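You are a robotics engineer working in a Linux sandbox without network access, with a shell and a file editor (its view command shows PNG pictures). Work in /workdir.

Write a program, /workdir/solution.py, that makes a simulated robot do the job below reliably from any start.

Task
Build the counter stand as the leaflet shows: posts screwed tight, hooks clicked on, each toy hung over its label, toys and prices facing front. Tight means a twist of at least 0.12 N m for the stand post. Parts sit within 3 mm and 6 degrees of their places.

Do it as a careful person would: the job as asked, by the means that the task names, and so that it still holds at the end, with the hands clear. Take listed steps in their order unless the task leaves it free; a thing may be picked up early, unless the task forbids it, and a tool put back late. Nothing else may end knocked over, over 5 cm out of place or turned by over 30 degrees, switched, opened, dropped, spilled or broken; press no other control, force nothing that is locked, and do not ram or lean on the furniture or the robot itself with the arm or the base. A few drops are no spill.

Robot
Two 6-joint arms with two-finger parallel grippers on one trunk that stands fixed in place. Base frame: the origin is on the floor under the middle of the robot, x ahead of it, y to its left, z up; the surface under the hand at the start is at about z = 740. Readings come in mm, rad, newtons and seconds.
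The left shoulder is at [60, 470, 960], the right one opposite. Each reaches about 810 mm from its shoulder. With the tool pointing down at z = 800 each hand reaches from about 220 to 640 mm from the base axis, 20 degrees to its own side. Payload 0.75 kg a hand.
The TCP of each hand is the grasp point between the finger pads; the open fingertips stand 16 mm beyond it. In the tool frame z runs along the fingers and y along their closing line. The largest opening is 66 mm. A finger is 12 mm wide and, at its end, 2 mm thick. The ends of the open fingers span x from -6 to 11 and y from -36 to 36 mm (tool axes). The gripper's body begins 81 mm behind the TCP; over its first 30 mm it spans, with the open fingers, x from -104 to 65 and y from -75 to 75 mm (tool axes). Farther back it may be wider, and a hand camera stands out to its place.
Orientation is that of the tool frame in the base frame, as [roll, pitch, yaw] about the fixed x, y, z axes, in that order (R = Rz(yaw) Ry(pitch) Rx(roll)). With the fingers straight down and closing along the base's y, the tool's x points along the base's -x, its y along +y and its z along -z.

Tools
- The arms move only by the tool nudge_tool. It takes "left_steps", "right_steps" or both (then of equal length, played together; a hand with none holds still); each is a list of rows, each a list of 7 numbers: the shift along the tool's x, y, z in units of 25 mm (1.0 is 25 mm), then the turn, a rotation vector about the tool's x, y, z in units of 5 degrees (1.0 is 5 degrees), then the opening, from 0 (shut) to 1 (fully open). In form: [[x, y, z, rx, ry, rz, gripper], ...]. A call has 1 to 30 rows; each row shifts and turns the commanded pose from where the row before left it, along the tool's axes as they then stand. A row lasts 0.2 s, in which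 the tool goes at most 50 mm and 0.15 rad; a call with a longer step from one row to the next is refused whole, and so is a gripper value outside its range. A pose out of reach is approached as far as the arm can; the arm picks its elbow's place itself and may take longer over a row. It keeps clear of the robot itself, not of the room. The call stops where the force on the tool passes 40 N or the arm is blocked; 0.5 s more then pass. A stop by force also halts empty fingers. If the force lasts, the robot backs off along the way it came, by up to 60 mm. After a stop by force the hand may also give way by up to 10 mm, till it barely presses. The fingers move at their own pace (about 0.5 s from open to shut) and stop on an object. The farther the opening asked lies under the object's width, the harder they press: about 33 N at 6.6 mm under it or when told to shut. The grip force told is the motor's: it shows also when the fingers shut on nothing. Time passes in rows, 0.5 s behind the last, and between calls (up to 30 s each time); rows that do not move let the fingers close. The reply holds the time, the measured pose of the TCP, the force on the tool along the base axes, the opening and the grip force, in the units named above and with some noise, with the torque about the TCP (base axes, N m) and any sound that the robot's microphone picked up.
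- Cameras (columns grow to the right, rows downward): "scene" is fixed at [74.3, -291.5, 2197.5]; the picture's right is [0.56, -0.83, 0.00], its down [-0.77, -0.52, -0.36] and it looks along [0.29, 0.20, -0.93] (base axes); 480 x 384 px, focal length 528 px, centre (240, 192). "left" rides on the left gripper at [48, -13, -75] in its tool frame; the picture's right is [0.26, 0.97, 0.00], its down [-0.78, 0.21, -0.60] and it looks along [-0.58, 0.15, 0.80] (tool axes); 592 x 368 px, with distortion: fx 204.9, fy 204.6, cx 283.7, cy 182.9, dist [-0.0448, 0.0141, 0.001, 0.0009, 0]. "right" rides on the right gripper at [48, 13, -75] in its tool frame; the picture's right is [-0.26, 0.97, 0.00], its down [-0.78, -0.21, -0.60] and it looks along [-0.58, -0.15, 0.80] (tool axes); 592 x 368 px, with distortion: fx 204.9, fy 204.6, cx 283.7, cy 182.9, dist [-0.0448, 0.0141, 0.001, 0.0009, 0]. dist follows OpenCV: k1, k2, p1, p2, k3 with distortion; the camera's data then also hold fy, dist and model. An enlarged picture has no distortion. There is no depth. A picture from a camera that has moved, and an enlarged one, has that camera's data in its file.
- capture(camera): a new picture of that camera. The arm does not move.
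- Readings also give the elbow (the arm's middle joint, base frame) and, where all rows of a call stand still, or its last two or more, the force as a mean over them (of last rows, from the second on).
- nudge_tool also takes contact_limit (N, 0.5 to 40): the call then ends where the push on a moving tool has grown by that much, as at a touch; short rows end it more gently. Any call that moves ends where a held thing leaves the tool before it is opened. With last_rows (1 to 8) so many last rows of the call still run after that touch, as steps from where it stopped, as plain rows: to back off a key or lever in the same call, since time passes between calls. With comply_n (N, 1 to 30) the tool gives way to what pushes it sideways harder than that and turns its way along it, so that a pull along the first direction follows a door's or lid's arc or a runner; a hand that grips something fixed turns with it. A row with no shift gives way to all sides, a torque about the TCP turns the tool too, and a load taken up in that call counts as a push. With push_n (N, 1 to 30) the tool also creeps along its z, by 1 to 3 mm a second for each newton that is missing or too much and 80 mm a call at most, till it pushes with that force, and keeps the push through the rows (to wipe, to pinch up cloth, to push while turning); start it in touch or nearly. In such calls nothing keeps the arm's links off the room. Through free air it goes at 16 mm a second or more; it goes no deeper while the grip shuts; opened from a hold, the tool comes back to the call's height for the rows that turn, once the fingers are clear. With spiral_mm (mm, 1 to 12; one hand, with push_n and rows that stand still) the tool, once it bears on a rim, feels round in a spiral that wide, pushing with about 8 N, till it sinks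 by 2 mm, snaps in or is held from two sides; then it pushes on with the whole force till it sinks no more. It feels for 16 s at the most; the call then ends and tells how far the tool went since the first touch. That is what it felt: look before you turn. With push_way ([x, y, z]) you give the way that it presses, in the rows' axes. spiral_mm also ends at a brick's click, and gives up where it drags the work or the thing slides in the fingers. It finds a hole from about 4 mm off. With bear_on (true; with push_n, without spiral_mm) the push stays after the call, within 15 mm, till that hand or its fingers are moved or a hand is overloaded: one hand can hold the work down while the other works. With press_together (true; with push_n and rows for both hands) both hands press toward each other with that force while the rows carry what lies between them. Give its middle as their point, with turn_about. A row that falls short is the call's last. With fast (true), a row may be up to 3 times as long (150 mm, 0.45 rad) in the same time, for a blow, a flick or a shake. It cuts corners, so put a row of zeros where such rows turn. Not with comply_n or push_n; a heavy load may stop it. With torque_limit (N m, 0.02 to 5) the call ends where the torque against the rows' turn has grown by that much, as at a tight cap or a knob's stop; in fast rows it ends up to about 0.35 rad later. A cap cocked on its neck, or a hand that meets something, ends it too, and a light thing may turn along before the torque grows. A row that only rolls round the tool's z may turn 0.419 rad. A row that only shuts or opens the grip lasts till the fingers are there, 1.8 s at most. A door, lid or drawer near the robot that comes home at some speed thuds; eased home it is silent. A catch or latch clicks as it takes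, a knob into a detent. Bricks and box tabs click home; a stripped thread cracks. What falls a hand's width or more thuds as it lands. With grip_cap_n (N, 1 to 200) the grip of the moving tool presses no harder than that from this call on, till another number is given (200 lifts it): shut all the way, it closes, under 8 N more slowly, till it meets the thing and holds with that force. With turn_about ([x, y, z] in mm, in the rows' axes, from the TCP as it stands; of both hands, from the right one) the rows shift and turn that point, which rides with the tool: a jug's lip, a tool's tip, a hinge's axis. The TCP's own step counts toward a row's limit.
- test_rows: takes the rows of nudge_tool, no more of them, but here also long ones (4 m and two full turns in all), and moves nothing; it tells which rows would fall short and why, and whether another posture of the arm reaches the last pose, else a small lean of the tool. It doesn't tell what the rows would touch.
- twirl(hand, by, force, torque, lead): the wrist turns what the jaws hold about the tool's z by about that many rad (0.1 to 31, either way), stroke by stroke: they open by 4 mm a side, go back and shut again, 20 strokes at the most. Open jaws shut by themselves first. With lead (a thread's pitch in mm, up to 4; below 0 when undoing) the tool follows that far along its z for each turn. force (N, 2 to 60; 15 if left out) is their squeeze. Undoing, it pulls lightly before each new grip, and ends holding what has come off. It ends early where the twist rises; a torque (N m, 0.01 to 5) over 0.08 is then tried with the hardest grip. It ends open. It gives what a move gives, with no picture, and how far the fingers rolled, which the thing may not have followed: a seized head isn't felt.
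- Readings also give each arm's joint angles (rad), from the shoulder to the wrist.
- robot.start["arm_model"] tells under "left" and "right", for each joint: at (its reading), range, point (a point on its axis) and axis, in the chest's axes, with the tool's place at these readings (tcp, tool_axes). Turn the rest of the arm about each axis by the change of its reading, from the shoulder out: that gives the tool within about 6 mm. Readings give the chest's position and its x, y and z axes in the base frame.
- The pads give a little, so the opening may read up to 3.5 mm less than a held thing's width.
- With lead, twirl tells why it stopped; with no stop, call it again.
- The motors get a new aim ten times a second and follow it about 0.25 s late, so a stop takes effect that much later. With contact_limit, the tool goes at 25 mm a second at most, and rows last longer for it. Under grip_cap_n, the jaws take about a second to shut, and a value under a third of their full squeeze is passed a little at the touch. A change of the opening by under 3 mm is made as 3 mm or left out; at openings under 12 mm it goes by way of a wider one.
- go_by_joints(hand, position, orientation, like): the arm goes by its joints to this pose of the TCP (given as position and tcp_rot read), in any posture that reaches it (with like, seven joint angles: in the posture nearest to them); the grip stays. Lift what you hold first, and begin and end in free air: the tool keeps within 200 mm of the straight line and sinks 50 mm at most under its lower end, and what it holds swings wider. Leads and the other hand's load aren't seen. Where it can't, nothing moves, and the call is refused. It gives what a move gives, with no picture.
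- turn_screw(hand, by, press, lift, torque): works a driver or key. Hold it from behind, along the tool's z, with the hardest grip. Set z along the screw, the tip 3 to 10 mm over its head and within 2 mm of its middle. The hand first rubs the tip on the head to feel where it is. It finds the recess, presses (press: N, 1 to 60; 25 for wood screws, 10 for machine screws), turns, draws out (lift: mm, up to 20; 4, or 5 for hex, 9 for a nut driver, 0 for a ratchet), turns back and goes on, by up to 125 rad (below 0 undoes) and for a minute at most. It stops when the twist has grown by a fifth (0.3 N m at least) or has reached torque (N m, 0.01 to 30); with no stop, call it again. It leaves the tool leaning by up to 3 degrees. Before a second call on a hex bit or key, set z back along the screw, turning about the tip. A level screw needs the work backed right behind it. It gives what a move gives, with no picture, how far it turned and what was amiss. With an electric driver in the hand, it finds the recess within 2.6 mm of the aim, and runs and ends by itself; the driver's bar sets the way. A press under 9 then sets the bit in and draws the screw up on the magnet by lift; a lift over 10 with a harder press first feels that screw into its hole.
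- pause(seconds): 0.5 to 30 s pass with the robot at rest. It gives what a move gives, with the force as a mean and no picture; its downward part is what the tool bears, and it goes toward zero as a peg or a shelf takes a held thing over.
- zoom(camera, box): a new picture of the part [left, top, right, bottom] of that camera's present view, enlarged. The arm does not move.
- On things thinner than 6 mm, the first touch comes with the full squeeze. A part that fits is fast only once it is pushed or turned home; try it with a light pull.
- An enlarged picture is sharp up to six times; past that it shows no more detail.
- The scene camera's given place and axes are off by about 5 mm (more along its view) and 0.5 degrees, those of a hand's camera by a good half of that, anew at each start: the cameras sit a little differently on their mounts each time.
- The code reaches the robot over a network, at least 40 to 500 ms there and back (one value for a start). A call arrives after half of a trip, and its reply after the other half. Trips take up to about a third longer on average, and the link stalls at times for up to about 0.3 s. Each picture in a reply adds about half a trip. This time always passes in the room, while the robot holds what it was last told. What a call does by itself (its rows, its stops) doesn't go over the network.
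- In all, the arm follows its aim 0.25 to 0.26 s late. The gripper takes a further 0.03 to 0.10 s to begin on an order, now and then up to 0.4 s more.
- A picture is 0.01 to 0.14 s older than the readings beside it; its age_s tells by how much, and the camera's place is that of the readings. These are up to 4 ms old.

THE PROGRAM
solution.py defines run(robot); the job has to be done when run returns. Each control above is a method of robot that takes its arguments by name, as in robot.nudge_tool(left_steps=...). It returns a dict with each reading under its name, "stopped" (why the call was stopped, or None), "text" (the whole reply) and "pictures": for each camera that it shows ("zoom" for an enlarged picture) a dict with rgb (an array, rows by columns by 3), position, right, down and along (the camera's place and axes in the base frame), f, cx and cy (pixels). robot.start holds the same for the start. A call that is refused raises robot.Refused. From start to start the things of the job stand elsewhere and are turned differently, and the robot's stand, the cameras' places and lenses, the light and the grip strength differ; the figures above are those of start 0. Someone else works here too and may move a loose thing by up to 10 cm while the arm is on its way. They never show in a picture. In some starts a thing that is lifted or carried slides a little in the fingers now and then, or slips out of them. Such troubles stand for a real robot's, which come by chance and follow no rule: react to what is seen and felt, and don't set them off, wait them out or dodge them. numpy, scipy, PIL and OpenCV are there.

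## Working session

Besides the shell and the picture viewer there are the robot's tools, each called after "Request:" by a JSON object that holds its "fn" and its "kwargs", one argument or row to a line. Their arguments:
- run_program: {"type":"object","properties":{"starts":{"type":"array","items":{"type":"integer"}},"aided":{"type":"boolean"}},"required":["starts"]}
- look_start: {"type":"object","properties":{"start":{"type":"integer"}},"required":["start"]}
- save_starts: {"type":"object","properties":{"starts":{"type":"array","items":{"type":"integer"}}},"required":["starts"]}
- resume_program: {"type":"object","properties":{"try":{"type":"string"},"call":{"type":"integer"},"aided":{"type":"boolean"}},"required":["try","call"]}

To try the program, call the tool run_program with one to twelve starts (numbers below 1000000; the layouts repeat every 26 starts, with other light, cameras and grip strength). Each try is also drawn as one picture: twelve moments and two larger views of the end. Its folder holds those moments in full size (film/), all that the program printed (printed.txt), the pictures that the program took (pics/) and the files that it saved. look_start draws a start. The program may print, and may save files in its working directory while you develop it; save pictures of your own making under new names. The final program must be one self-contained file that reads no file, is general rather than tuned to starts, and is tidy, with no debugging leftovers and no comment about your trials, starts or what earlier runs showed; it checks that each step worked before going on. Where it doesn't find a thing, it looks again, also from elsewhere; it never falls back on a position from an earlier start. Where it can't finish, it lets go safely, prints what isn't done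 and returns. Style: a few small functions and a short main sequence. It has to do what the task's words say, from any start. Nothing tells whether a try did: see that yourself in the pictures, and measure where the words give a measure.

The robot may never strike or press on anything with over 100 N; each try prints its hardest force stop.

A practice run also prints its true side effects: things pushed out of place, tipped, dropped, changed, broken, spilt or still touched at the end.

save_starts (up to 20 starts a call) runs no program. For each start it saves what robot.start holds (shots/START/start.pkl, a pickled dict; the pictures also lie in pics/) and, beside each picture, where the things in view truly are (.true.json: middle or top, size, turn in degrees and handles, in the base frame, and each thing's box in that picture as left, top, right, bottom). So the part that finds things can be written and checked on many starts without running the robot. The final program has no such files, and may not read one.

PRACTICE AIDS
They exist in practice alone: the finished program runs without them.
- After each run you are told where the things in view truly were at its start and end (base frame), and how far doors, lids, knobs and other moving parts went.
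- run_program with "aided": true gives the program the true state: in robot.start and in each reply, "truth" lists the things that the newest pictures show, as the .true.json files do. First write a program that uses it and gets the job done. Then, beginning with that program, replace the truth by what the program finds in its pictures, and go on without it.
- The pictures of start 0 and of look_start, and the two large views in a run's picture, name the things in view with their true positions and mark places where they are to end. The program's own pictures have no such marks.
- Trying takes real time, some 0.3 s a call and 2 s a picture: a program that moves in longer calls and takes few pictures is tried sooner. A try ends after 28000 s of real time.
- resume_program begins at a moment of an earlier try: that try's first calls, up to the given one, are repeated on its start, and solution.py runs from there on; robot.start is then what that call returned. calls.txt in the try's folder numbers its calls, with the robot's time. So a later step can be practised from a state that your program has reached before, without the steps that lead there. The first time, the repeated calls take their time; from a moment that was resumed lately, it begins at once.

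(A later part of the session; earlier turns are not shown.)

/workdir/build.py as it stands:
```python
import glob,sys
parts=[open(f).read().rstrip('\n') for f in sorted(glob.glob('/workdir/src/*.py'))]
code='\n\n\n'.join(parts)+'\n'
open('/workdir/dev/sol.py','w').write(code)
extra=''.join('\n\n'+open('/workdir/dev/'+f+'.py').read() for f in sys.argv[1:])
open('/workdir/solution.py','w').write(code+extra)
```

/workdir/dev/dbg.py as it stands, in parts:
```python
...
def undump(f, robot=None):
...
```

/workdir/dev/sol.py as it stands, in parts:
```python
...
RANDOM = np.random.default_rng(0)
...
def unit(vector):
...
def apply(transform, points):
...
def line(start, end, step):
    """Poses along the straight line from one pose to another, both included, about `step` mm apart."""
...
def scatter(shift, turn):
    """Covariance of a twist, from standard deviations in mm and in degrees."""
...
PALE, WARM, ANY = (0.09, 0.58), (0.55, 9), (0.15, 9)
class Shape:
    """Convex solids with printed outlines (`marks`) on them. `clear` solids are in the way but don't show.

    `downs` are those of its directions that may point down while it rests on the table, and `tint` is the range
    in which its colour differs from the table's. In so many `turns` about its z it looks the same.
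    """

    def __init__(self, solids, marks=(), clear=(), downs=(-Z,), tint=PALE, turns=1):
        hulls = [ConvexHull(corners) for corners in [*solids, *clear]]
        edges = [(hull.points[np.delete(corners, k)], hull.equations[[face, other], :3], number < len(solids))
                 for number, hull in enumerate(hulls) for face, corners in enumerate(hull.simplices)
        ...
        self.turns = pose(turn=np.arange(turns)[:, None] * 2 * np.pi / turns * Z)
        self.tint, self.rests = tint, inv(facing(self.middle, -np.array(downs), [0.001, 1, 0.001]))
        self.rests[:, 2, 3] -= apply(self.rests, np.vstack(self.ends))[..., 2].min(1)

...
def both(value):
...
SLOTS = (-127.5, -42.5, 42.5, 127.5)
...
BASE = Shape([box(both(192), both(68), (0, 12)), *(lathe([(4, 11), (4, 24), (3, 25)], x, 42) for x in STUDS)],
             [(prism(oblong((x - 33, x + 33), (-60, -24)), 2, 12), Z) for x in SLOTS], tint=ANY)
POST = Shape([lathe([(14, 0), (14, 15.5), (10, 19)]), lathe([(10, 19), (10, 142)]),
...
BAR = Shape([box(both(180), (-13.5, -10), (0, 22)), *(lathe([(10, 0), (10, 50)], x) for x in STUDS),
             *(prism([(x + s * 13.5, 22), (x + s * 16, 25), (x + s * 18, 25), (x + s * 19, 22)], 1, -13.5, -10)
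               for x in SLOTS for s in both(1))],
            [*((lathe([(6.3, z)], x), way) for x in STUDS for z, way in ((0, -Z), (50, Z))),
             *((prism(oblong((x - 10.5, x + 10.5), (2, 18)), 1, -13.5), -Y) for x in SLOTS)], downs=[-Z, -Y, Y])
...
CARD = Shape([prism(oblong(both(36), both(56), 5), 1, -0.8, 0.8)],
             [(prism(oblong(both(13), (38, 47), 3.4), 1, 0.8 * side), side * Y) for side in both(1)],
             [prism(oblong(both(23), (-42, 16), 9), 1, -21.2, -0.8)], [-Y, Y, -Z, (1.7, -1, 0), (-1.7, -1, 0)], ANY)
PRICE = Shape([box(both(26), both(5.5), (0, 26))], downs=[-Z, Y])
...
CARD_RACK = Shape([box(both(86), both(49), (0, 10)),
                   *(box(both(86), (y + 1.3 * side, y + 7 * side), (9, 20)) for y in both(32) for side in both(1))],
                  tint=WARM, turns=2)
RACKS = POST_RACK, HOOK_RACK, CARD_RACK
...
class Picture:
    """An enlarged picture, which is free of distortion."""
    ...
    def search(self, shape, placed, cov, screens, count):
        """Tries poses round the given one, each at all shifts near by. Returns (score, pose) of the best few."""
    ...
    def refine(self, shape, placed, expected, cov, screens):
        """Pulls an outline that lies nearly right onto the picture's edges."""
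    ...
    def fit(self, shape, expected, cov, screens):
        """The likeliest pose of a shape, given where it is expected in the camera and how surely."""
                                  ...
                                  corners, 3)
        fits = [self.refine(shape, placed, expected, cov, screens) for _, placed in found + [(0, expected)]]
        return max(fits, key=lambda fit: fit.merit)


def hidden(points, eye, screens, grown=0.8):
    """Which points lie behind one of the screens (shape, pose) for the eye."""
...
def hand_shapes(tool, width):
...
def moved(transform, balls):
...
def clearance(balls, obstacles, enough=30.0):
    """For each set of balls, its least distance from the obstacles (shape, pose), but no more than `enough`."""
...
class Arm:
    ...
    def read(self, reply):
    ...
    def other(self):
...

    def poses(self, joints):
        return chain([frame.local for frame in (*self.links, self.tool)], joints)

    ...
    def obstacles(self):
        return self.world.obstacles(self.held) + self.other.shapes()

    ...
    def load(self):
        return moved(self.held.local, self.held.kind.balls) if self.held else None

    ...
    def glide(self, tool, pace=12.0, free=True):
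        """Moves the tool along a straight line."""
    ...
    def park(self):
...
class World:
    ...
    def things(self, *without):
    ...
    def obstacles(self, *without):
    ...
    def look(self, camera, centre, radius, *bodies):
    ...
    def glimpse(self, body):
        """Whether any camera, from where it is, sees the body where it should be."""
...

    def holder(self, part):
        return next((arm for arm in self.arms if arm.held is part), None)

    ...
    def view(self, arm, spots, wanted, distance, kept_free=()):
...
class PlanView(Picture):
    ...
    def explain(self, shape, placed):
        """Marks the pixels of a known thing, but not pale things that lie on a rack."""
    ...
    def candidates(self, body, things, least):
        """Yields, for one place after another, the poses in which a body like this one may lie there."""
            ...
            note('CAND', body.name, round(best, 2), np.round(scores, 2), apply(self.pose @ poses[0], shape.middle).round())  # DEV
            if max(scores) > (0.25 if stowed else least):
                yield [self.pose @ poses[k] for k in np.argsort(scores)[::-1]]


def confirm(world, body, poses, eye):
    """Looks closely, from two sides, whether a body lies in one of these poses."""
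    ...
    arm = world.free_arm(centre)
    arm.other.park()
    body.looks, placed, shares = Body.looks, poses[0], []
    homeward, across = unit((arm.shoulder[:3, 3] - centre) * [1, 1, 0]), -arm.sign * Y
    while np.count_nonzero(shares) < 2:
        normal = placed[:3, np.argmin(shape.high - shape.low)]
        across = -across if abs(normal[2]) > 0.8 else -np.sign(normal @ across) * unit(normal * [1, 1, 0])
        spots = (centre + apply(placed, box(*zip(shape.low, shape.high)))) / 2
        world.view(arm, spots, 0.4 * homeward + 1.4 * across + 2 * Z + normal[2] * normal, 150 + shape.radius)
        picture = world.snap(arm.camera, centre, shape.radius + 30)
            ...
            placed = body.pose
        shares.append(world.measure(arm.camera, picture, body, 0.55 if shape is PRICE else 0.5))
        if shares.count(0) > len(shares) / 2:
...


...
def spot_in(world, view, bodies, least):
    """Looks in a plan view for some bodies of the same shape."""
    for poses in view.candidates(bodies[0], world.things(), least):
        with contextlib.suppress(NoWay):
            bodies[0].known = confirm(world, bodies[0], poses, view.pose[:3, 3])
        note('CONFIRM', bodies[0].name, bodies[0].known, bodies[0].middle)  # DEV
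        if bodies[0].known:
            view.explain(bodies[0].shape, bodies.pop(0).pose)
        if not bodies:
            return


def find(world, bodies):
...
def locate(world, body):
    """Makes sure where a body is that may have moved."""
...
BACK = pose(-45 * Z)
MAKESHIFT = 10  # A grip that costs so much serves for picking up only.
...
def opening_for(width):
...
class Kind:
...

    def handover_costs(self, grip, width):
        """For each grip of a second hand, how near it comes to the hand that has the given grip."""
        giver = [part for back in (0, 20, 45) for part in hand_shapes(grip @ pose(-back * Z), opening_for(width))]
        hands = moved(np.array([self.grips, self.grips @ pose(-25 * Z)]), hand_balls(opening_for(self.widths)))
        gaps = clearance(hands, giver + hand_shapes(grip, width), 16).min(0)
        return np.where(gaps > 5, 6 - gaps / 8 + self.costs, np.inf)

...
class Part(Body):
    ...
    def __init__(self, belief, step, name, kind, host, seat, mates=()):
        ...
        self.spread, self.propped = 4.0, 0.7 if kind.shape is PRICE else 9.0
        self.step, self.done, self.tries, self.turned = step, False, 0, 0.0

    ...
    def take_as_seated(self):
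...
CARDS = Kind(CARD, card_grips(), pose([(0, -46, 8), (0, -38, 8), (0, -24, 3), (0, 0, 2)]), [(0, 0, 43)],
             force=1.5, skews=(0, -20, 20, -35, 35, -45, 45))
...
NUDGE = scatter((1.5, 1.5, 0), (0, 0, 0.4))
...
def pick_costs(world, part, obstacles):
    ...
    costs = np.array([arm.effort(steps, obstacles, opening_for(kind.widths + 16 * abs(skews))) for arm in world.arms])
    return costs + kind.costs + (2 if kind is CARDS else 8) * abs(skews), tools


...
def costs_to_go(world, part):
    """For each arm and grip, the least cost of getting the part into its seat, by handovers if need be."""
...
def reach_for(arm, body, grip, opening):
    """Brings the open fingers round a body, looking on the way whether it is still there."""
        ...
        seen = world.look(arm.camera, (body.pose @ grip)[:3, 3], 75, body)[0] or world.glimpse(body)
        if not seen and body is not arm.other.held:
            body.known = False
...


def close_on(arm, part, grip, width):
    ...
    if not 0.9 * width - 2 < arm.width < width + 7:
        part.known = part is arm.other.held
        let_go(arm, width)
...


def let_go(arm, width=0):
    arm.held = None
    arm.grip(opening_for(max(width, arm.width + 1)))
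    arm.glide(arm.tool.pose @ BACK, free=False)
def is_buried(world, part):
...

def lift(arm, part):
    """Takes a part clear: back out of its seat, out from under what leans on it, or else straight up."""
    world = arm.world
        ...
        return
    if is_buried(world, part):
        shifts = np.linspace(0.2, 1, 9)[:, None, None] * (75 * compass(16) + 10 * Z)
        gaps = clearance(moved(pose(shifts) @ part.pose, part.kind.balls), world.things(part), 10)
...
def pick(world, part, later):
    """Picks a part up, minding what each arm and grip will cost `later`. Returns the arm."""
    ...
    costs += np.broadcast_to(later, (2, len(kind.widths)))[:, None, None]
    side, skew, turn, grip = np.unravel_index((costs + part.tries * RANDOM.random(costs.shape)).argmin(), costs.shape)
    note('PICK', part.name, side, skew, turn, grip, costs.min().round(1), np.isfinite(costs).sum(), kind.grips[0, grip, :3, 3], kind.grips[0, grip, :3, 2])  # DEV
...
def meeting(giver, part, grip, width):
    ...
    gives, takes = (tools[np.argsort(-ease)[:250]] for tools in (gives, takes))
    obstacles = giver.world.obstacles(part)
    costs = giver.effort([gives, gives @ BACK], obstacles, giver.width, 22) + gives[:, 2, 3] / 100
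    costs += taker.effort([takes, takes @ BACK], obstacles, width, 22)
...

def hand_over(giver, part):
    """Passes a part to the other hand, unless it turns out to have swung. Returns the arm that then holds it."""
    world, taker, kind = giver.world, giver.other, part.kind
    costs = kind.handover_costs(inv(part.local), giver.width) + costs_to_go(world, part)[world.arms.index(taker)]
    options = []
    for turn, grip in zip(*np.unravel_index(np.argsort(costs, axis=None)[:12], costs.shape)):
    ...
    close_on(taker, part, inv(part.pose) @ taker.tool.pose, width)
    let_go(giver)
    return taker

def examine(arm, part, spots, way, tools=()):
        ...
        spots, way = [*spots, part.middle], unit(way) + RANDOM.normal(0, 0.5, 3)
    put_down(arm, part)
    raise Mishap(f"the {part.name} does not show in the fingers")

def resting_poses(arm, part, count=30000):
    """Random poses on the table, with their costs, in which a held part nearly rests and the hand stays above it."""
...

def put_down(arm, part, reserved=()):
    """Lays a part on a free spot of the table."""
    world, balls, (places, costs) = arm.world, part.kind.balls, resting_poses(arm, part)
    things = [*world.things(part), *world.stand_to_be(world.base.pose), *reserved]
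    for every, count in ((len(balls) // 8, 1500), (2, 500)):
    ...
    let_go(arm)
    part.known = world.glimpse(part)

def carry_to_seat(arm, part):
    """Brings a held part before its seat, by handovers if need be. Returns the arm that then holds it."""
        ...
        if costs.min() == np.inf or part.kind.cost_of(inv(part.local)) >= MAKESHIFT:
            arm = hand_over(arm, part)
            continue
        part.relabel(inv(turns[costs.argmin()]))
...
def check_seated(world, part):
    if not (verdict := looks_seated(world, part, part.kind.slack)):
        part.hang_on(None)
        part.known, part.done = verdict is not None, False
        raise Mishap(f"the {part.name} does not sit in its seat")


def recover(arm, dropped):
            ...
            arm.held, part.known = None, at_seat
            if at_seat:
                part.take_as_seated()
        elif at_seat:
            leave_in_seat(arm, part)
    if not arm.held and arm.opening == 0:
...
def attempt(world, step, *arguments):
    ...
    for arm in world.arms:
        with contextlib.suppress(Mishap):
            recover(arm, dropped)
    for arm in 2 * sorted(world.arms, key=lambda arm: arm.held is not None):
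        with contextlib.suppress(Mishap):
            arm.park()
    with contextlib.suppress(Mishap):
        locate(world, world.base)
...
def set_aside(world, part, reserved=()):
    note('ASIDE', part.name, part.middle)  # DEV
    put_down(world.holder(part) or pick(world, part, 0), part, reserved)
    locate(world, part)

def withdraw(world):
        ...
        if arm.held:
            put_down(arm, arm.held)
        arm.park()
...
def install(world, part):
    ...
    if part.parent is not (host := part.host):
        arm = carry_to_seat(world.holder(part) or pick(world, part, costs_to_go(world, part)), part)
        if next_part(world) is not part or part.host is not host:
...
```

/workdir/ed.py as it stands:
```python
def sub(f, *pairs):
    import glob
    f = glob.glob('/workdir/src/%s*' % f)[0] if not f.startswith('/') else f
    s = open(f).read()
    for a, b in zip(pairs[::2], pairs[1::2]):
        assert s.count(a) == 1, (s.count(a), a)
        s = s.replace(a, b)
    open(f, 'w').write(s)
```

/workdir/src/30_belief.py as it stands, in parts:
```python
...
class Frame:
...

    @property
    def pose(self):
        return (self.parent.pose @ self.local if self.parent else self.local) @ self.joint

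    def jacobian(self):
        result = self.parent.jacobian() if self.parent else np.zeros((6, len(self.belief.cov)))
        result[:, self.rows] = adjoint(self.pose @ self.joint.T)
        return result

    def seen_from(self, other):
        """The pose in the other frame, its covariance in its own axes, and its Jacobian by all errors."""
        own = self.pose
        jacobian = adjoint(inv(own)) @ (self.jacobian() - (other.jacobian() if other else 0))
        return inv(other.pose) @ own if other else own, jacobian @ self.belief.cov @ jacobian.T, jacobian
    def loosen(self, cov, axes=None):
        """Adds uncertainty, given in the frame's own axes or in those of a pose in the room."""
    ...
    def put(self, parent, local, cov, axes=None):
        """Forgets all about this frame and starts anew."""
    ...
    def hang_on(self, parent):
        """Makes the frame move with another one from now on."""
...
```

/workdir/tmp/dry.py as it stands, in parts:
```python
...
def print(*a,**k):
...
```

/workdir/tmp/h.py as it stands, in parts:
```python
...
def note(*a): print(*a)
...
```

View /workdir/tmp/m.png

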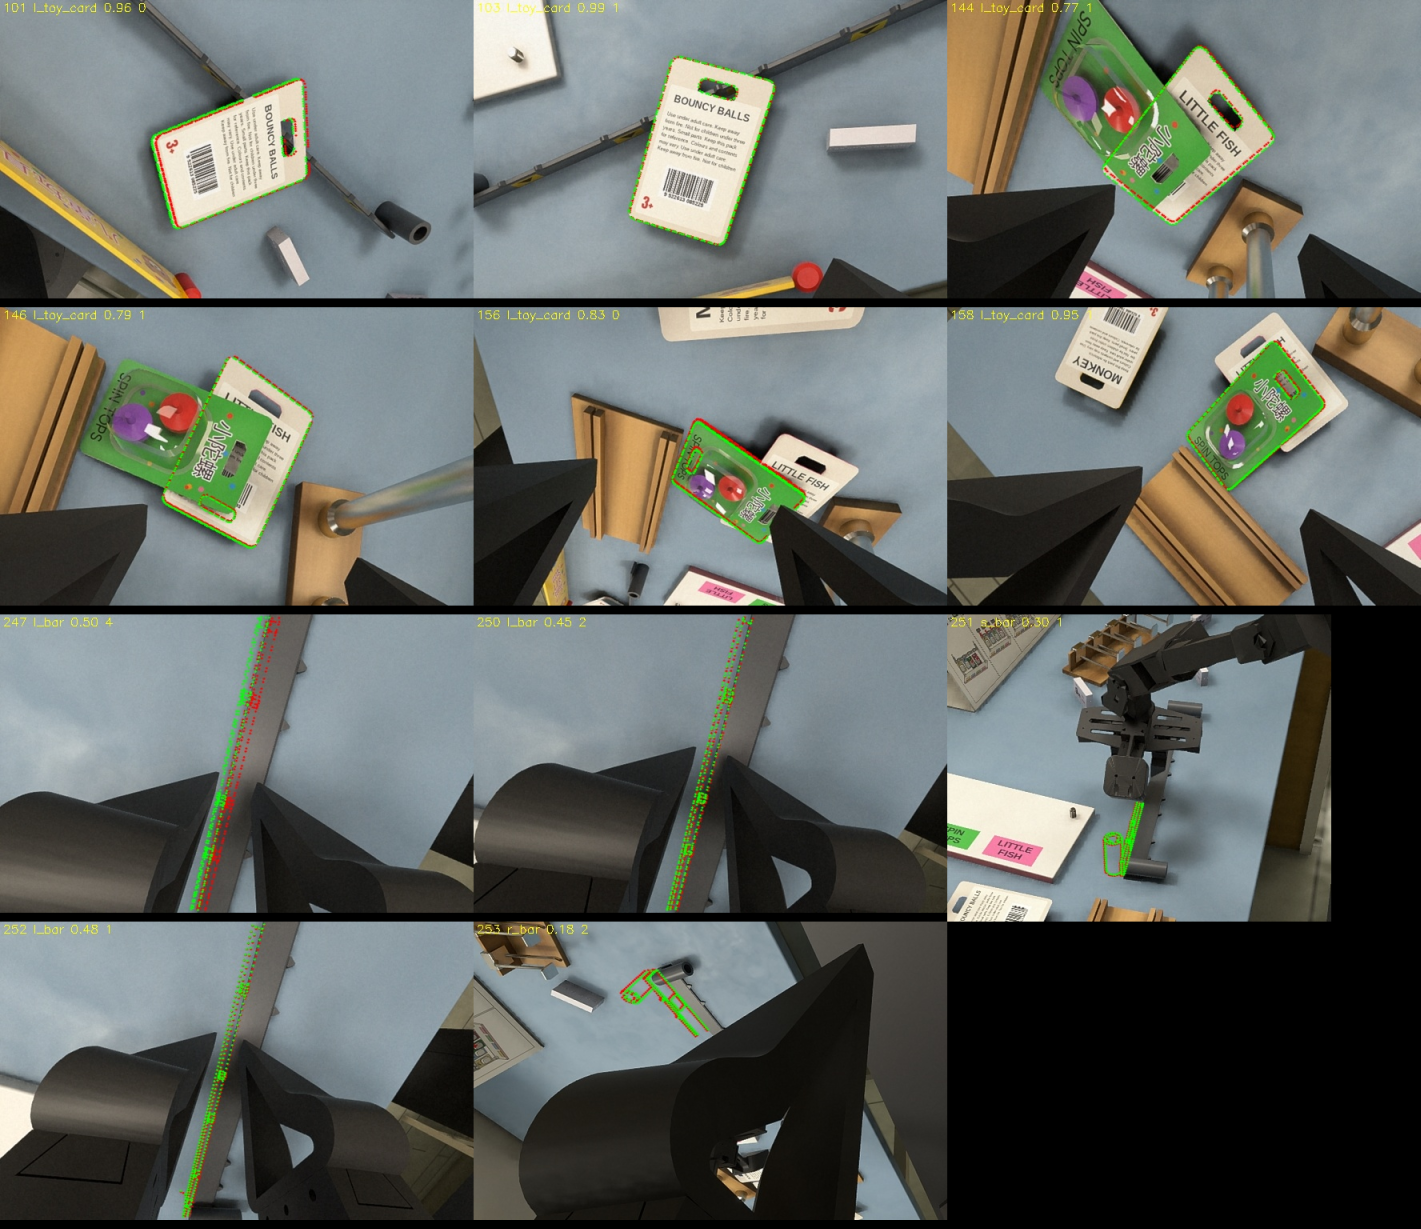

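View /workdir/tmp/m2.png

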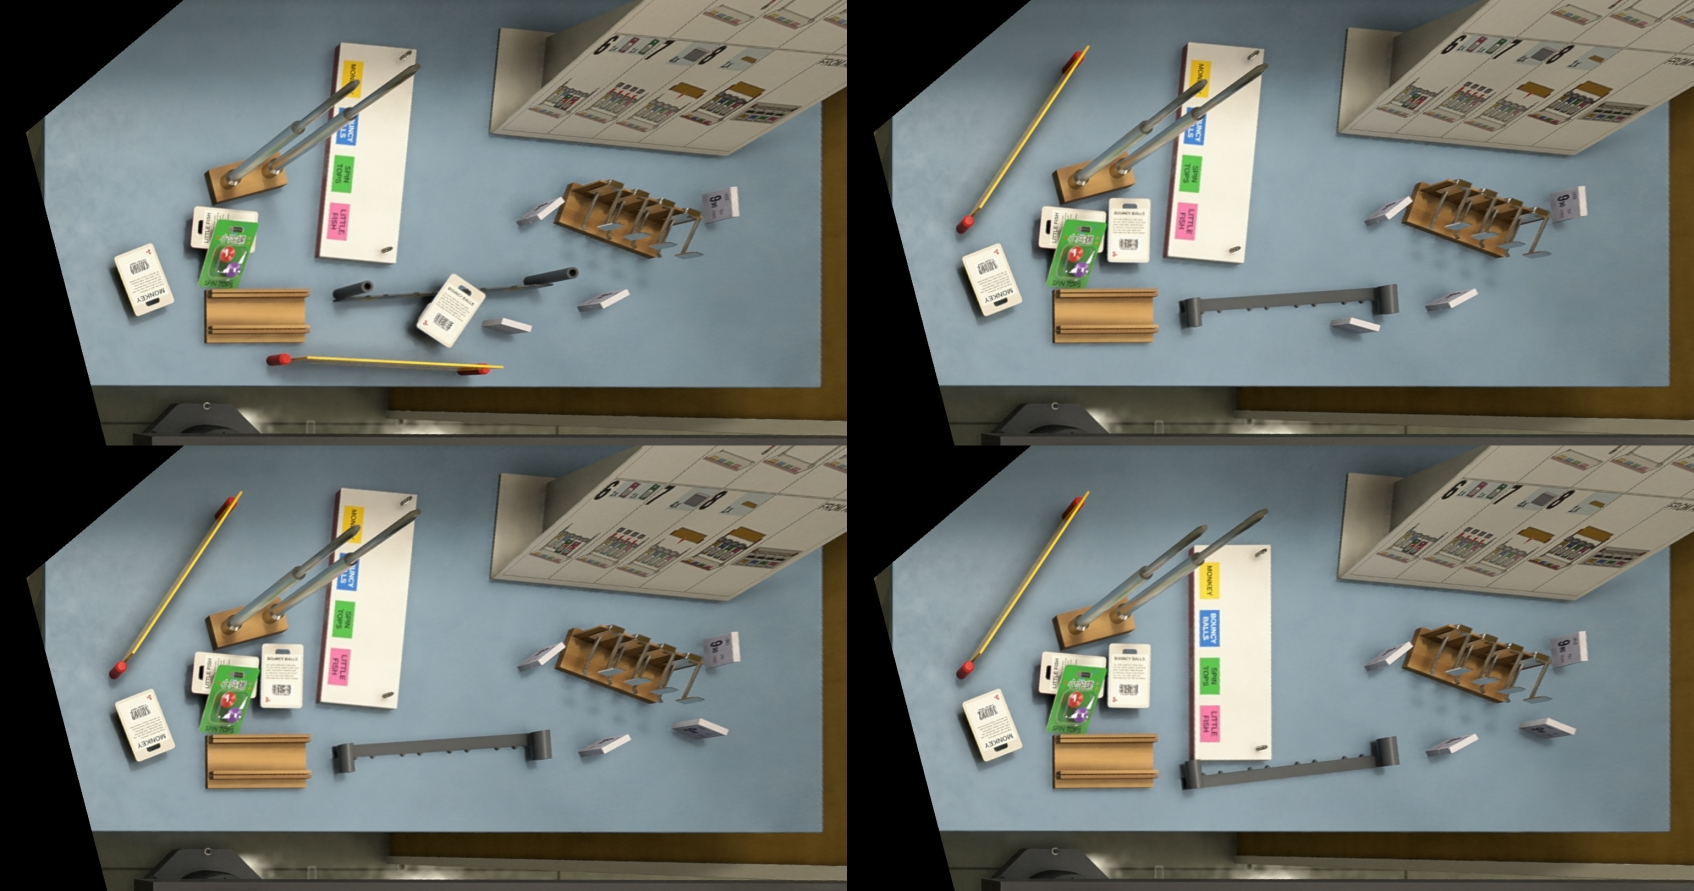

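```bash
cd /workdir && cat > tmp/cf_stats.py <<'E'
import re,glob,sys,collections,numpy as np
sys.path.insert(0,'/workdir'); from truthlib import things
S=collections.defaultdict(list)
for d in sorted(sum([glob.glob('/workdir/runs/%s_start*'%r) for r in sys.argv[1:]],[])):
    s=int(d.split('start')[1])
    if s==71: continue
    T=things(s%26); sh=[]; cand=0; nr=0
    try: L=open(d+'/log.txt').read().split('\n')
    except: continue
    if not any('MISSING' in l for l in L): continue
    for l in L:
        if 'MISSING' in l: break
        if ' CAND ' in l: sh=[]; cand=max(map(float,re.search(r'\d \[([^\]]*)\]',l)[1].split()))
        m=re.search(r'fit \w+ (ok|FAIL) share ([\d.]+)',l)
        if m: sh.append(float(m[2]))
        m=re.search(r'CONFIRM (.*) (True|False) \[(.*)\]',l)
        if m and sh:
            p=np.array(m[3].split(),float); key={'price holder':'price','toy card':'toy card','bar':'hook bar','hook':'display hook','post':'stand post','base':'base','header':'header'}.get(m[1])
            name=m[1]+(' %d'%p[2].round() if m[1]=='rack' else '')
            true=any(key in t['name'] and np.linalg.norm((p-t['centre'])[:2])<22 for t in T) if key else cand>.4
            S[name,true,m[2]].append((round(np.mean(sorted(sh)[-2:]),2),cand,s))
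for k in sorted(S):
    v=sorted(S[k]); a=np.array([x[0] for x in v])
    print(k,len(v),np.percentile(a,[0,10,50,90,100]).round(2),[tuple(map(float,x)) for x in (v[:4] if k[1] else v[-4:])])
E
python tmp/cf_stats.py 037 038 039 040 042
```

```text
('bar', True, 'True') 40 [0.59 0.62 0.7  0.78 0.84] [(0.59, 0.57, 48.0), (0.59, 0.7, 41.0), (0.62, 0.57, 19.0), (0.62, 0.66, 15.0)]
('base', True, 'True') 40 [0.88 0.9  0.95 0.98 0.98] [(0.88, 0.87, 39.0), (0.88, 0.94, 15.0), (0.89, 0.95, 19.0), (0.89, 0.95, 43.0)]
('header', True, 'True') 40 [0.82 0.96 0.98 0.98 0.98] [(0.82, 0.68, 78.0), (0.96, 0.66, 21.0), (0.96, 0.72, 24.0), (0.96, 0.74, 41.0)]
('hook', False, 'False') 8 [0.34 0.36 0.45 0.5  0.52] [(0.47, 0.6, 38.0), (0.49, 0.35, 13.0), (0.49, 0.5, 24.0), (0.52, 0.61, 59.0)]
('hook', False, 'True') 40 [0.58 0.64 0.71 0.75 0.84] [(0.77, 0.49, 15.0), (0.78, 0.5, 54.0), (0.78, 0.66, 57.0), (0.84, 0.48, 53.0)]
('hook', True, 'False') 18 [0.36 0.37 0.5  0.75 0.8 ] [(0.36, 0.38, 16.0), (0.37, 0.39, 16.0), (0.37, 0.46, 16.0), (0.4, 0.36, 16.0)]
('hook', True, 'True') 120 [0.5  0.6  0.72 0.78 0.84] [(0.5, 0.58, 16.0), (0.52, 0.48, 61.0), (0.54, 0.47, 61.0), (0.55, 0.41, 43.0)]
('leaflet', False, 'True') 4 [0.84 0.85 0.89 0.91 0.92] [(0.84, 0.4, 47.0), (0.88, 0.36, 9.0), (0.9, 0.37, 74.0), (0.92, 0.38, 16.0)]
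('leaflet', True, 'True') 36 [0.78 0.82 0.88 0.92 0.92] [(0.78, 0.51, 41.0), (0.79, 0.61, 21.0), (0.81, 0.54, 61.0), (0.81, 0.81, 13.0)]
('post', True, 'False') 2 [0.32 0.33 0.36 0.39 0.4 ] [(0.32, 0.54, 57.0), (0.4, 0.6, 57.0)]
('post', True, 'True') 80 [0.66 0.73 0.78 0.84 0.9 ] [(0.66, 0.69, 65.0), (0.68, 0.43, 21.0), (0.7, 0.62, 13.0), (0.71, 0.56, 21.0)]
('price holder', False, 'False') 26 [0.   0.32 0.56 0.82 0.88] [(0.81, 0.58, 9.0), (0.84, 0.7, 9.0), (0.84, 0.84, 16.0), (0.88, 0.7, 23.0)]
('price holder', False, 'True') 4 [0.78 0.8  0.87 0.88 0.88] [(0.78, 0.73, 23.0), (0.86, 0.62, 24.0), (0.88, 0.41, 48.0), (0.88, 0.57, 13.0)]
('price holder', True, 'False') 19 [0.5  0.59 0.8  0.96 0.98] [(0.5, 0.64, 9.0), (0.53, 0.74, 49.0), (0.6, 0.69, 42.0), (0.6, 0.9, 24.0)]
('price holder', True, 'True') 155 [0.6  0.84 0.94 0.97 0.98] [(0.6, 0.89, 52.0), (0.66, 0.83, 58.0), (0.72, 0.61, 81.0), (0.74, 0.73, 58.0)]
('rack 750', False, 'False') 12 [0.   0.   0.12 0.43 0.49] [(0.34, 0.22, 39.0), (0.37, 0.34, 16.0), (0.44, 0.21, 65.0), (0.49, 0.39, 53.0)]
('rack 750', False, 'True') 3 [0.55 0.56 0.58 0.63 0.64] [(0.55, 0.19, 65.0), (0.58, 0.22, 13.0), (0.64, 0.36, 16.0)]
('rack 750', True, 'False') 11 [0.39 0.39 0.42 0.48 0.48] [(0.39, 0.6, 13.0), (0.39, 0.68, 39.0), (0.4, 0.63, 13.0), (0.41, 0.68, 39.0)]
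('rack 750', True, 'True') 37 [0.52 0.57 0.66 0.72 0.76] [(0.52, 0.81, 42.0), (0.54, 0.5, 70.0), (0.54, 0.55, 38.0), (0.56, 0.77, 69.0)]
('rack 753', True, 'False') 2 [0.44 0.45 0.47 0.49 0.5 ] [(0.44, 0.47, 57.0), (0.5, 0.68, 57.0)]
('rack 753', True, 'True') 40 [0.52 0.66 0.74 0.8  0.8 ] [(0.52, 0.46, 59.0), (0.62, 0.51, 38.0), (0.64, 0.51, 64.0), (0.66, 0.62, 23.0)]
('rack 761', True, 'False') 1 [0.5 0.5 0.5 0.5 0.5] [(0.5, 0.7, 16.0)]
('rack 761', True, 'True') 40 [0.56 0.62 0.68 0.75 0.8 ] [(0.56, 0.71, 63.0), (0.58, 0.54, 56.0), (0.6, 0.58, 42.0), (0.62, 0.64, 61.0)]
('toy card', False, 'False') 49 [0.   0.11 0.56 0.78 0.91] [(0.8, 0.35, 66.0), (0.8, 0.57, 16.0), (0.83, 0.46, 66.0), (0.91, 0.42, 60.0)]
('toy card', True, 'False') 2 [0.42 0.43 0.48 0.52 0.53] [(0.42, 0.38, 60.0), (0.53, 0.42, 66.0)]
('toy card', True, 'True') 158 [0.74 0.91 0.97 0.98 0.99] [(0.74, 0.79, 60.0), (0.78, 0.45, 74.0), (0.82, 0.7, 54.0), (0.83, 0.63, 57.0)]
```

```bash
cd /workdir && cp -r src tmp/src_042 && PYTHONPATH=. python - <<'E'
from ed import sub
sub('20','''    in which its colour differs from the table's. In so many `turns` about its z it looks the same.
    """

    def __init__(self, solids, marks=(), clear=(), downs=(-Z,), tint=PALE, turns=1):''','''    in which its colour differs from the table's. In so many `turns` about its z it looks the same, and shifted
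    along its x by one of the `repeats` it looks much the same.
    """

    def __init__(self, solids, marks=(), clear=(), downs=(-Z,), tint=PALE, turns=1, repeats=()):''',
'''        self.tint, self.rests =''','''        self.repeats = [pose(shift * X) for shift in repeats]
        self.tint, self.rests =''',
'''for x in SLOTS], tint=ANY)''','''for x in SLOTS], tint=ANY, repeats=both(85))''')
sub('40','''        fits = [self.refine(shape, placed, expected, cov, screens) for _, placed in found + [(0, expected)]]
        return max(fits, key=lambda fit: fit.merit)''','''
        def best_of(poses):
            fits = [self.refine(shape, placed, expected, cov, screens) for placed in poses]
            return max(fits, key=lambda fit: fit.merit)

        best = best_of([*(placed for _, placed in found), expected])
        if shape.repeats and cov[0, 0] > 10 ** 2:
            best = best_of([best.pose, *(best.pose @ shift for shift in shape.repeats)])
        return best''')
sub('50','''    def poses(self, joints):''','''    @property
    def carried(self):
        """The held part, and any that clings to it."""
        return [part for part in self.world.parts if part.parent is self.tool]

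    def release(self):
        """Notes that the hand is empty. What it still seemed to carry will have to be looked for."""
        for part in self.carried:
            part.hang_on(None)
            part.known = False
        self.held = None

    def poses(self, joints):''',
'''self.world.obstacles(self.held)''','''self.world.obstacles(*self.carried)''',
'''        return moved(self.held.local, self.held.kind.balls) if self.held else None''','''        return np.vstack([moved(part.local, part.kind.balls) for part in self.carried]) if self.held else None''')
sub('60','''    def holder(self, part):''','''    def cards_touching(self, card):
        return [other for other in self.loose_parts if other is not card and other.shape is card.shape is CARD
                and clearance(moved(card.pose, card.kind.balls), [(CARD, other.pose)]) < 1]

    def holder(self, part):''')
sub('65','''0.55 if shape is PRICE else 0.5))''','''{PRICE: 0.55, BAR: 0.55, CARD_RACK: 0.36}.get(shape, 0.5)))''',
'''            if max(scores) > (0.25 if stowed else least):
                yield [self.pose @ poses[k] for k in np.argsort(scores)[::-1]]''','''            poses = [self.pose @ poses[k] for k in np.argsort(scores)[::-1]]
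            outline = apply(poses[0], shape.outline(apply(inv(poses[0]), eye), 100)[0])
            if max(scores) > (0.25 if stowed else least) and hidden(outline, eye, things, 2).mean() < 0.75:
                yield poses''',
'''    for poses in view.candidates(bodies[0], world.things(), least):
        with contextlib.suppress(NoWay):
            bodies[0].known = confirm(world, bodies[0], poses, view.pose[:3, 3])
        note('CONFIRM', bodies[0].name, bodies[0].known, bodies[0].middle)  # DEV
        if bodies[0].known:
            view.explain(bodies[0].shape, bodies.pop(0).pose)''','''    for poses in view.candidates(bodies[0], world.things(), least):
        body, eye = bodies[0], view.pose[:3, 3]
        with contextlib.suppress(NoWay):
            body.known = confirm(world, body, poses, eye)
            # A card that this one covers in part may have been misread.
            for card in world.cards_touching(body) if body.known else ():
                confirm(world, card, [card.pose], eye)
        note('CONFIRM', body.name, body.known, body.middle)  # DEV
        if body.known:
            view.explain(body.shape, bodies.pop(0).pose)''')
sub('70','''    def handover_costs(self, grip, width):
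        """For each grip of a second hand, how near it comes to the hand that has the given grip."""''','''    def handover_costs(self, grip, width, beside=()):
        """For each grip of a second hand, how near it comes to the hand that has the given grip, or to other things."""''',
'''giver + hand_shapes(grip, width), 16)''','''[*giver, *hand_shapes(grip, width), *beside], 16)''',
'''        self.step, self.done, self.tries, self.turned = step, False, 0, 0.0''','''        self.step, self.done, self.tries, self.turned, self.approaches = step, False, 0, 0.0, []''')
sub('80','''    return costs + kind.costs + (2 if kind is CARDS else 8) * abs(skews), tools''','''    costs += np.where((kind.costs < MAKESHIFT) | (part.pose[2, 2] > 0.9), kind.costs, np.inf)
    return costs + (2 if kind is CARDS else 8) * abs(skews), tools''',
'''        if not seen and body is not arm.other.held:''','''        if not seen and body not in arm.other.carried:''',
'''        part.known = part is arm.other.held''','''        part.known = part in arm.other.carried''',
'''    arm.held = None
    arm.grip(opening_for(max''','''    arm.release()
    arm.grip(opening_for(max''',
'''def lift(arm, part):
    """Takes a part clear: back out of its seat, out from under what leans on it, or else straight up."""''','''def tip_up(arm, card, grip, angle):
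    """Raises a card's edge on the lower finger, till it can lie in line with the fingers and press on nothing."""
    tool = arm.tool.pose @ pose(50 * abs(angle) * np.sign(arm.tool.pose[2, 1]) * Y)
    tracks = moved(line(card.pose, tool @ inv(grip), 30), CARDS.balls).swapaxes(0, 1)
    sinks = (tracks[:, 0, 2] - tracks[:, -1, 2])[clearance(tracks, arm.world.things(card)) < -1]
    note('TIP', sinks.max(initial=0).round())  # DEV
    arm.glide(pose(sinks.max(initial=0) * Z) @ tool)


def lift(arm, part, buried=False):
    """Takes a part clear: back out of its seat, out from under what lies on it, or else straight up."""''',
'''    if is_buried(world, part):
        shifts''','''    if buried:
        shifts''',
'''    side, skew, turn, grip = np.unravel_index((costs + part.tries * RANDOM.random(costs.shape)).argmin(), costs.shape)''','''    approaches = (tools @ BACK)[..., :3, 3]
    costs += sum(5 * np.exp(-norm(approaches - tried, axis=-1) / 40) for tried in part.approaches)
    side, skew, turn, grip = np.unravel_index(costs.argmin(), costs.shape)''',
'''    arm.other.park()
    reach_for(arm, part, inv(part.pose) @ tools[skew, turn, grip], opening_for(width + 16 * abs(angle)))
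    if angle and kind is CARDS:
        arm.glide(arm.tool.pose @ pose(50 * abs(angle) * np.sign(arm.tool.pose[2, 1]) * Y))
    close_on(arm, part, kind.grips[turn, grip], width)
    lift(arm, part)
    return arm
''','''    part.approaches.append(approaches[skew, turn, grip])
    arm.other.park()
    reach_for(arm, part, inv(part.pose) @ tools[skew, turn, grip], opening_for(width + 16 * abs(angle)))
    neighbours = {card: inv(part.pose) @ card.pose for card in world.cards_touching(part)}
    buried = bool(neighbours) or is_buried(world, part)
    if angle and kind is CARDS:
        tip_up(arm, part, kind.grips[turn, grip], angle)
    close_on(arm, part, kind.grips[turn, grip], width)
    lift(arm, part, buried)
    for card, beside in neighbours.items():
        see_if_clinging(arm, card, beside)
    return arm


def see_if_clinging(arm, card, beside):
    """Looks whether a card that touched the held one has come along with it."""
    before = card.pose
    card.put(arm.tool, arm.held.local @ beside, scatter(6, 7))
    if not arm.world.glimpse(card):
        card.put(None, before, scatter(3, 2))
    note('CLING', card.parent is not None)  # DEV


def fetch(world, part, later=0):
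    """Gets a part into a hand, and has the other hand pull off what clings to it. Returns the arm."""
    arm = world.holder(part) or pick(world, part, later)
    for card in 3 * arm.carried:
        if card is not part and card in arm.carried and hand_over(arm, card) is not arm:
            put_down(arm.other)
    return arm
''',
'''    obstacles = giver.world.obstacles(part)
''','''    obstacles = giver.world.obstacles(*giver.carried)
''',
'''def hand_over(giver, part):''','''def hand_over(giver, part, later=0):''',
'''    costs = kind.handover_costs(inv(part.local), giver.width) + costs_to_go(world, part)[world.arms.index(taker)]
''','''    beside = [(other.shape, inv(part.local) @ other.local) for other in giver.carried if other is not part]
    costs = kind.handover_costs(inv(part.local), giver.width, beside) + later
''',
'''    let_go(giver)
    return taker''','''    if part is giver.held:
        let_go(giver)
    else:
        giver.glide(pose(80 * unit(giver.held.middle - part.middle)) @ giver.tool.pose, 5, free=False)
    return taker''',
'''    put_down(arm, part)
    raise Mishap''','''    put_down(arm)
    raise Mishap''',
'''def put_down(arm, part, reserved=()):
    """Lays a part on a free spot of the table."""
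    world, balls, (places, costs) = arm.world, part.kind.balls, resting_poses(arm, part)
    things = [*world.things(part),''','''def put_down(arm, reserved=()):
    """Lays the held part on a free spot of the table."""
    world, part = arm.world, arm.held
    balls, (places, costs) = part.kind.balls, resting_poses(arm, part)
    things = [*world.things(*arm.carried),''',
'''    part.known = world.glimpse(part)''','''    part.known = part.kind is not CARDS and world.glimpse(part)''',
'''            arm = hand_over(arm, part)
''','''            arm = hand_over(arm, part, costs_to_go(world, part)[world.arms.index(arm.other)])
''',
'''            part.hang_on(None)
            arm.held, part.known = None, at_seat
            if at_seat:
                part.take_as_seated()
''','''            if at_seat:
                part.take_as_seated()
            arm.release()
''',
'''    with contextlib.suppress(Mishap):
        locate(world, world.base)
''','''    with contextlib.suppress(Mishap):
        locate(world, world.base)
        for rack in [body for body in world.bodies if body.known and body.shape in RACKS]:
            rack.loosen(16 * NUDGE)
            world.look(world.scene, rack.middle, rack.shape.radius + 30, rack)
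''')
sub('87','''    put_down(world.holder(part) or pick(world, part, 0), part, reserved)
''','''    arm = fetch(world, part)
    try:
        put_down(arm, reserved)
    except NoWay:
        put_down(hand_over(arm, part), reserved)
''','''put_down(arm, arm.held)''','''put_down(arm)''')
sub('90','''carry_to_seat(world.holder(part) or pick(world, part, costs_to_go(world, part)), part)''','''carry_to_seat(fetch(world, part, costs_to_go(world, part)), part)''')
E
python build.py dbg x e1; cat > tmp/t2.py <<'E'
exec(open('/workdir/tmp/h.py').read())
d=undump('/workdir/runs/042_start71/fits/0023_l_base.pkl'); p=Picture(d['data'])
for k in range(8):
    f=p.fit(d['shape'],d['expected'],d['cov'],d['screens']); print(f.share,f.surprise,f.merit,(inv(d['expected'])@f.pose)[:3,3],np.sqrt(d['cov'][0,0]))
E
python tmp/t2.py; cat dry; V='ASIDE|DOWN|TIP|CLING|PULL|MISHAP|CRASH' ./dry 22 25
```

```text
0.9675233274612595 2.8708015932370494 0.916156825058993 [-28.28   2.2   14.79] 40.63262479589643
0.971943806571898 2.8722646128222724 0.9217906194164184 [-28.28   2.2   14.79] 40.63262479589643
0.9724700507994022 2.8784651501058223 0.9245671247134448 [-28.28   2.2   14.75] 40.63262479589643
0.9731764768046344 2.8574110753722266 0.9156485326904282 [-28.26   2.2   14.78] 40.63262479589643
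0.9681391512631123 2.8489958352876443 0.9122786225743834 [-28.26   2.21  14.81] 40.63262479589643
0.9686266625507602 2.8504523555938457 0.9126517017849033 [-28.25   2.22  14.82] 40.63262479589643
0.957857498620222 2.865729498881528 0.9063103193909353 [-28.27   2.21  14.77] 40.63262479589643
0.9715019854404866 2.838690529224793 0.9399955562894683 [-28.28   2.2   14.74] 40.63262479589643
#!/bin/bash
cd /workdir; export OMP_NUM_THREADS=1 OPENBLAS_NUM_THREADS=1; rm -f tmp/route_*.pkl
printf '%s\n' "$@" | xargs -P2 -I{} sh -c 'python tmp/dry.py {} > tmp/d_{}.txt 2>&1'
for s in "$@"; do if grep -q Traceback tmp/d_$s.txt; then echo $s; tail -4 tmp/d_$s.txt; break; fi; cat tmp/d_$s.txt; done | sed -E 's/^ +[0-9]+ MISHAP(.*) \[[-0-9.np(), float]*\]$/  M\1/' | uniq -c | sed -E 's/^ +1 //' | cut -c1-${W:-250}
22
  File "<string>", line 2041, in set_aside
  File "<string>", line 1658, in fetch
  File "<string>", line 1627, in pick
AttributeError: 'Part' object has no attribute 'approaches'
```

```bash
cd /workdir && PYTHONPATH=. python - <<'E'
from ed import sub
sub('70','''        self.step, self.done, self.tries, self.turned, self.approaches = step, False, 0, 0.0, []
''','','''where it meets its `mates`."""

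''','''where it meets its `mates`."""
    done, tries, turned, approaches = False, 0, 0.0, ()

''','''        self.spread, self.propped = 4.0,''','''        self.step, self.spread, self.propped = step, 4.0,''')
sub('80','part.approaches.append(approaches[skew, turn, grip])','part.approaches += (approaches[skew, turn, grip],)')
E
python build.py dbg x e1; cat tmp/dry.py | head -70; V='ASIDE|DOWN|TIP|CLING|PULL|MISHAP|CRASH' ./dry 22 25
```

```text
# offline dry run with perfect execution: dry.py STATEFILE...
exec(open('/workdir/tmp/h.py').read())
import time
V=os.environ.get('V','MISHAP')
import re
class D: n=0; hand=0; tow=0; log=[]
def note(*a):
    if a[0]=='HANDOVER': D.log.append('H')
    if a[0]=='TOW': D.log.append('T')
    if a[0]=='ASIDE': D.log.append(' A:'+a[1][:4])
    if a[0]=='SWING': D.log.append('s%d'%a[2])
    if a[0]=='INSTALL': D.log.append(' '+a[1][:2])
    if re.search(V,str(a[0])): print('   ',D.n,*a,flush=True)
def checkpoint(*a): pass
def _follow(s,path,*a,**k):
    D.n+=1; s.joints=s.goal=np.array(path[-1])
    for link,bend in zip(s.links,bends(s.joints)): link.joint=bend
Arm.follow=_follow
def _grip(s,o):
    D.n+=1; s.opening=float(o); s.width=s.opening if o else sys._getframe(1).f_locals.get('width',0)*1.0
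    s.moment=[0,0,.1]; s.squeeze=float(os.environ.get('SQ',22))
Arm.grip=_grip
def _look(s,c,ce,r,*b): D.n+=1; return [1]*len(b)
World.look=_look; World.glimpse=lambda s,b:_look(s,0,0,0,b); World.call=lambda *a,**k:None; World.snap=lambda *a:None; World.measure=lambda *a:1
def find(w,bodies):
    D.n+=25
    for b in bodies: b.known=True
    return True
Frame.loosen=lambda *a:None
def _press(s,*a): s.world.heard+='snap'
Arm.press=_press
_route=Arm.route
def _r(s,g):
    try: return _route(s,g)
    except NoWay:
        e=np.array([s.joints,g]); o=s.world.obstacles(s); nm={id(v):k for k,v in _named().items()}
        near=[[nm.get(id(x[0])) for x in o if s.room(q,[x],load=s.load())<20] for q in e]
        print('      ROUTE',s.side,[sys._getframe(k).f_code.co_name for k in (2,3,4)],s.held and s.held.name,s.room(e,o,load=s.load()),leeway(e),near,s.poses(e)[6][:,:3,3].round().tolist()); dump((s.world,s,g),'/workdir/tmp/route_%s_%d.pkl'%(f,D.n)); raise
Arm.route=_r
_print=print
def print(*a,**k):
    if a[0]!='Mishap:': _print(*a,**k)
if __name__=='__main__':
  for f in sys.argv[1:]:
    w=restore(None,f if '/' in f else '/workdir/tmp/seen/%s.pkl'%f); D.n=0; D.log=[]; t=time.time()
    for p,st in zip(w.parts,[2,2,3,4,4,4,4,5,5,6,6,7,7,7,7,8]): p.turned=0; p.step=st; p.home=p.host.home@p.seat
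    if not hasattr(w,'brinks'): w.brinks=[(BRINK, facing((-a * c, -b * c, 0), Z, (a, b, 0))) for a, b, c in pickle.load(open('/workdir/tmp/brinks.pkl','rb')).get(int(f),[])]
    a=topdown(w); b0=w.base.pose
    build(w)
    print(f,b0[:2,3].round(),round(turn_of(b0)[2]/DEG),'->',w.base.pose[:2,3].round(),round(turn_of(w.base.pose)[2]/DEG),D.n,'calls %.0fs'%(time.time()-t),''.join(D.log),'NOT DONE',[p.name for p in w.parts if not p.done],flush=True)
    cv2.imwrite('/workdir/tmp/dry_%s.png'%f.split('/')[-1],np.hstack([a,topdown(w)]))
    0 ASIDE header [296.62 164.07 771.13]
    9 DOWN header 55 -10.8 35 [655. 520. 741.] [0. 0. 1.]
    15 ASIDE toy card [390.05  39.89 753.98]
    21 TIP 32.0
    24 DOWN toy card 36 -3.7 36 [704. 606. 779.] [ 0.33  0.82 -0.47]
    53 ASIDE price holder [365.47 -71.59 753.28]
    62 DOWN price holder 500 -14.6 45 [ 455. -431.  741.] [0. 0. 1.]
    68 ASIDE bar [434.73  44.1  766.99]
    76 DOWN bar 1 -0.8 8 [318. 364. 741.] [0. 0. 1.]
    657 TIP 0.0
    737 PULL [  inf   inf   inf 93.47 65.65 40.89   inf   inf   inf   inf   inf 51.77 43.66 66.36   inf   inf]
    740 CLING True
    752 DOWN toy card 232 -8.3 45 [ 396. -525.  772.] [-0.59  0.8  -0.12]
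22 [676. 172.] 175 -> [458.  22.] -100 1045 calls 75s  A:head A:toy  A:pric A:barTTTTT pos34s13 pos36s13 ba hoH ho ho ho to toH toHH toH prH prH pr pr he NOT DONE []
    532 TIP 0.0
    566 TIP 35.0
    568 PULL [-73.83 -71.82 -67.84 -57.85 -45.84 -34.82 -14.76  26.39  38.56  36.66  30.59  25.43   8.27 -34.81 -60.82 -68.84]
    571 CLING True
    582 DOWN toy card 223 -10.4 45 [ 569. -465.  778.] [0.08 0.92 0.38]
    705 TIP 34.0
    754 PULL [inf inf inf inf inf inf inf inf inf inf inf inf inf inf inf inf]
25 [496.  71.] -87 -> [496.  71.] -87 923 calls 39s  pos23s15 pos24s7 ba hoH ho ho ho to toHHH to toH prH prH pr pr he NOT DONE []
```

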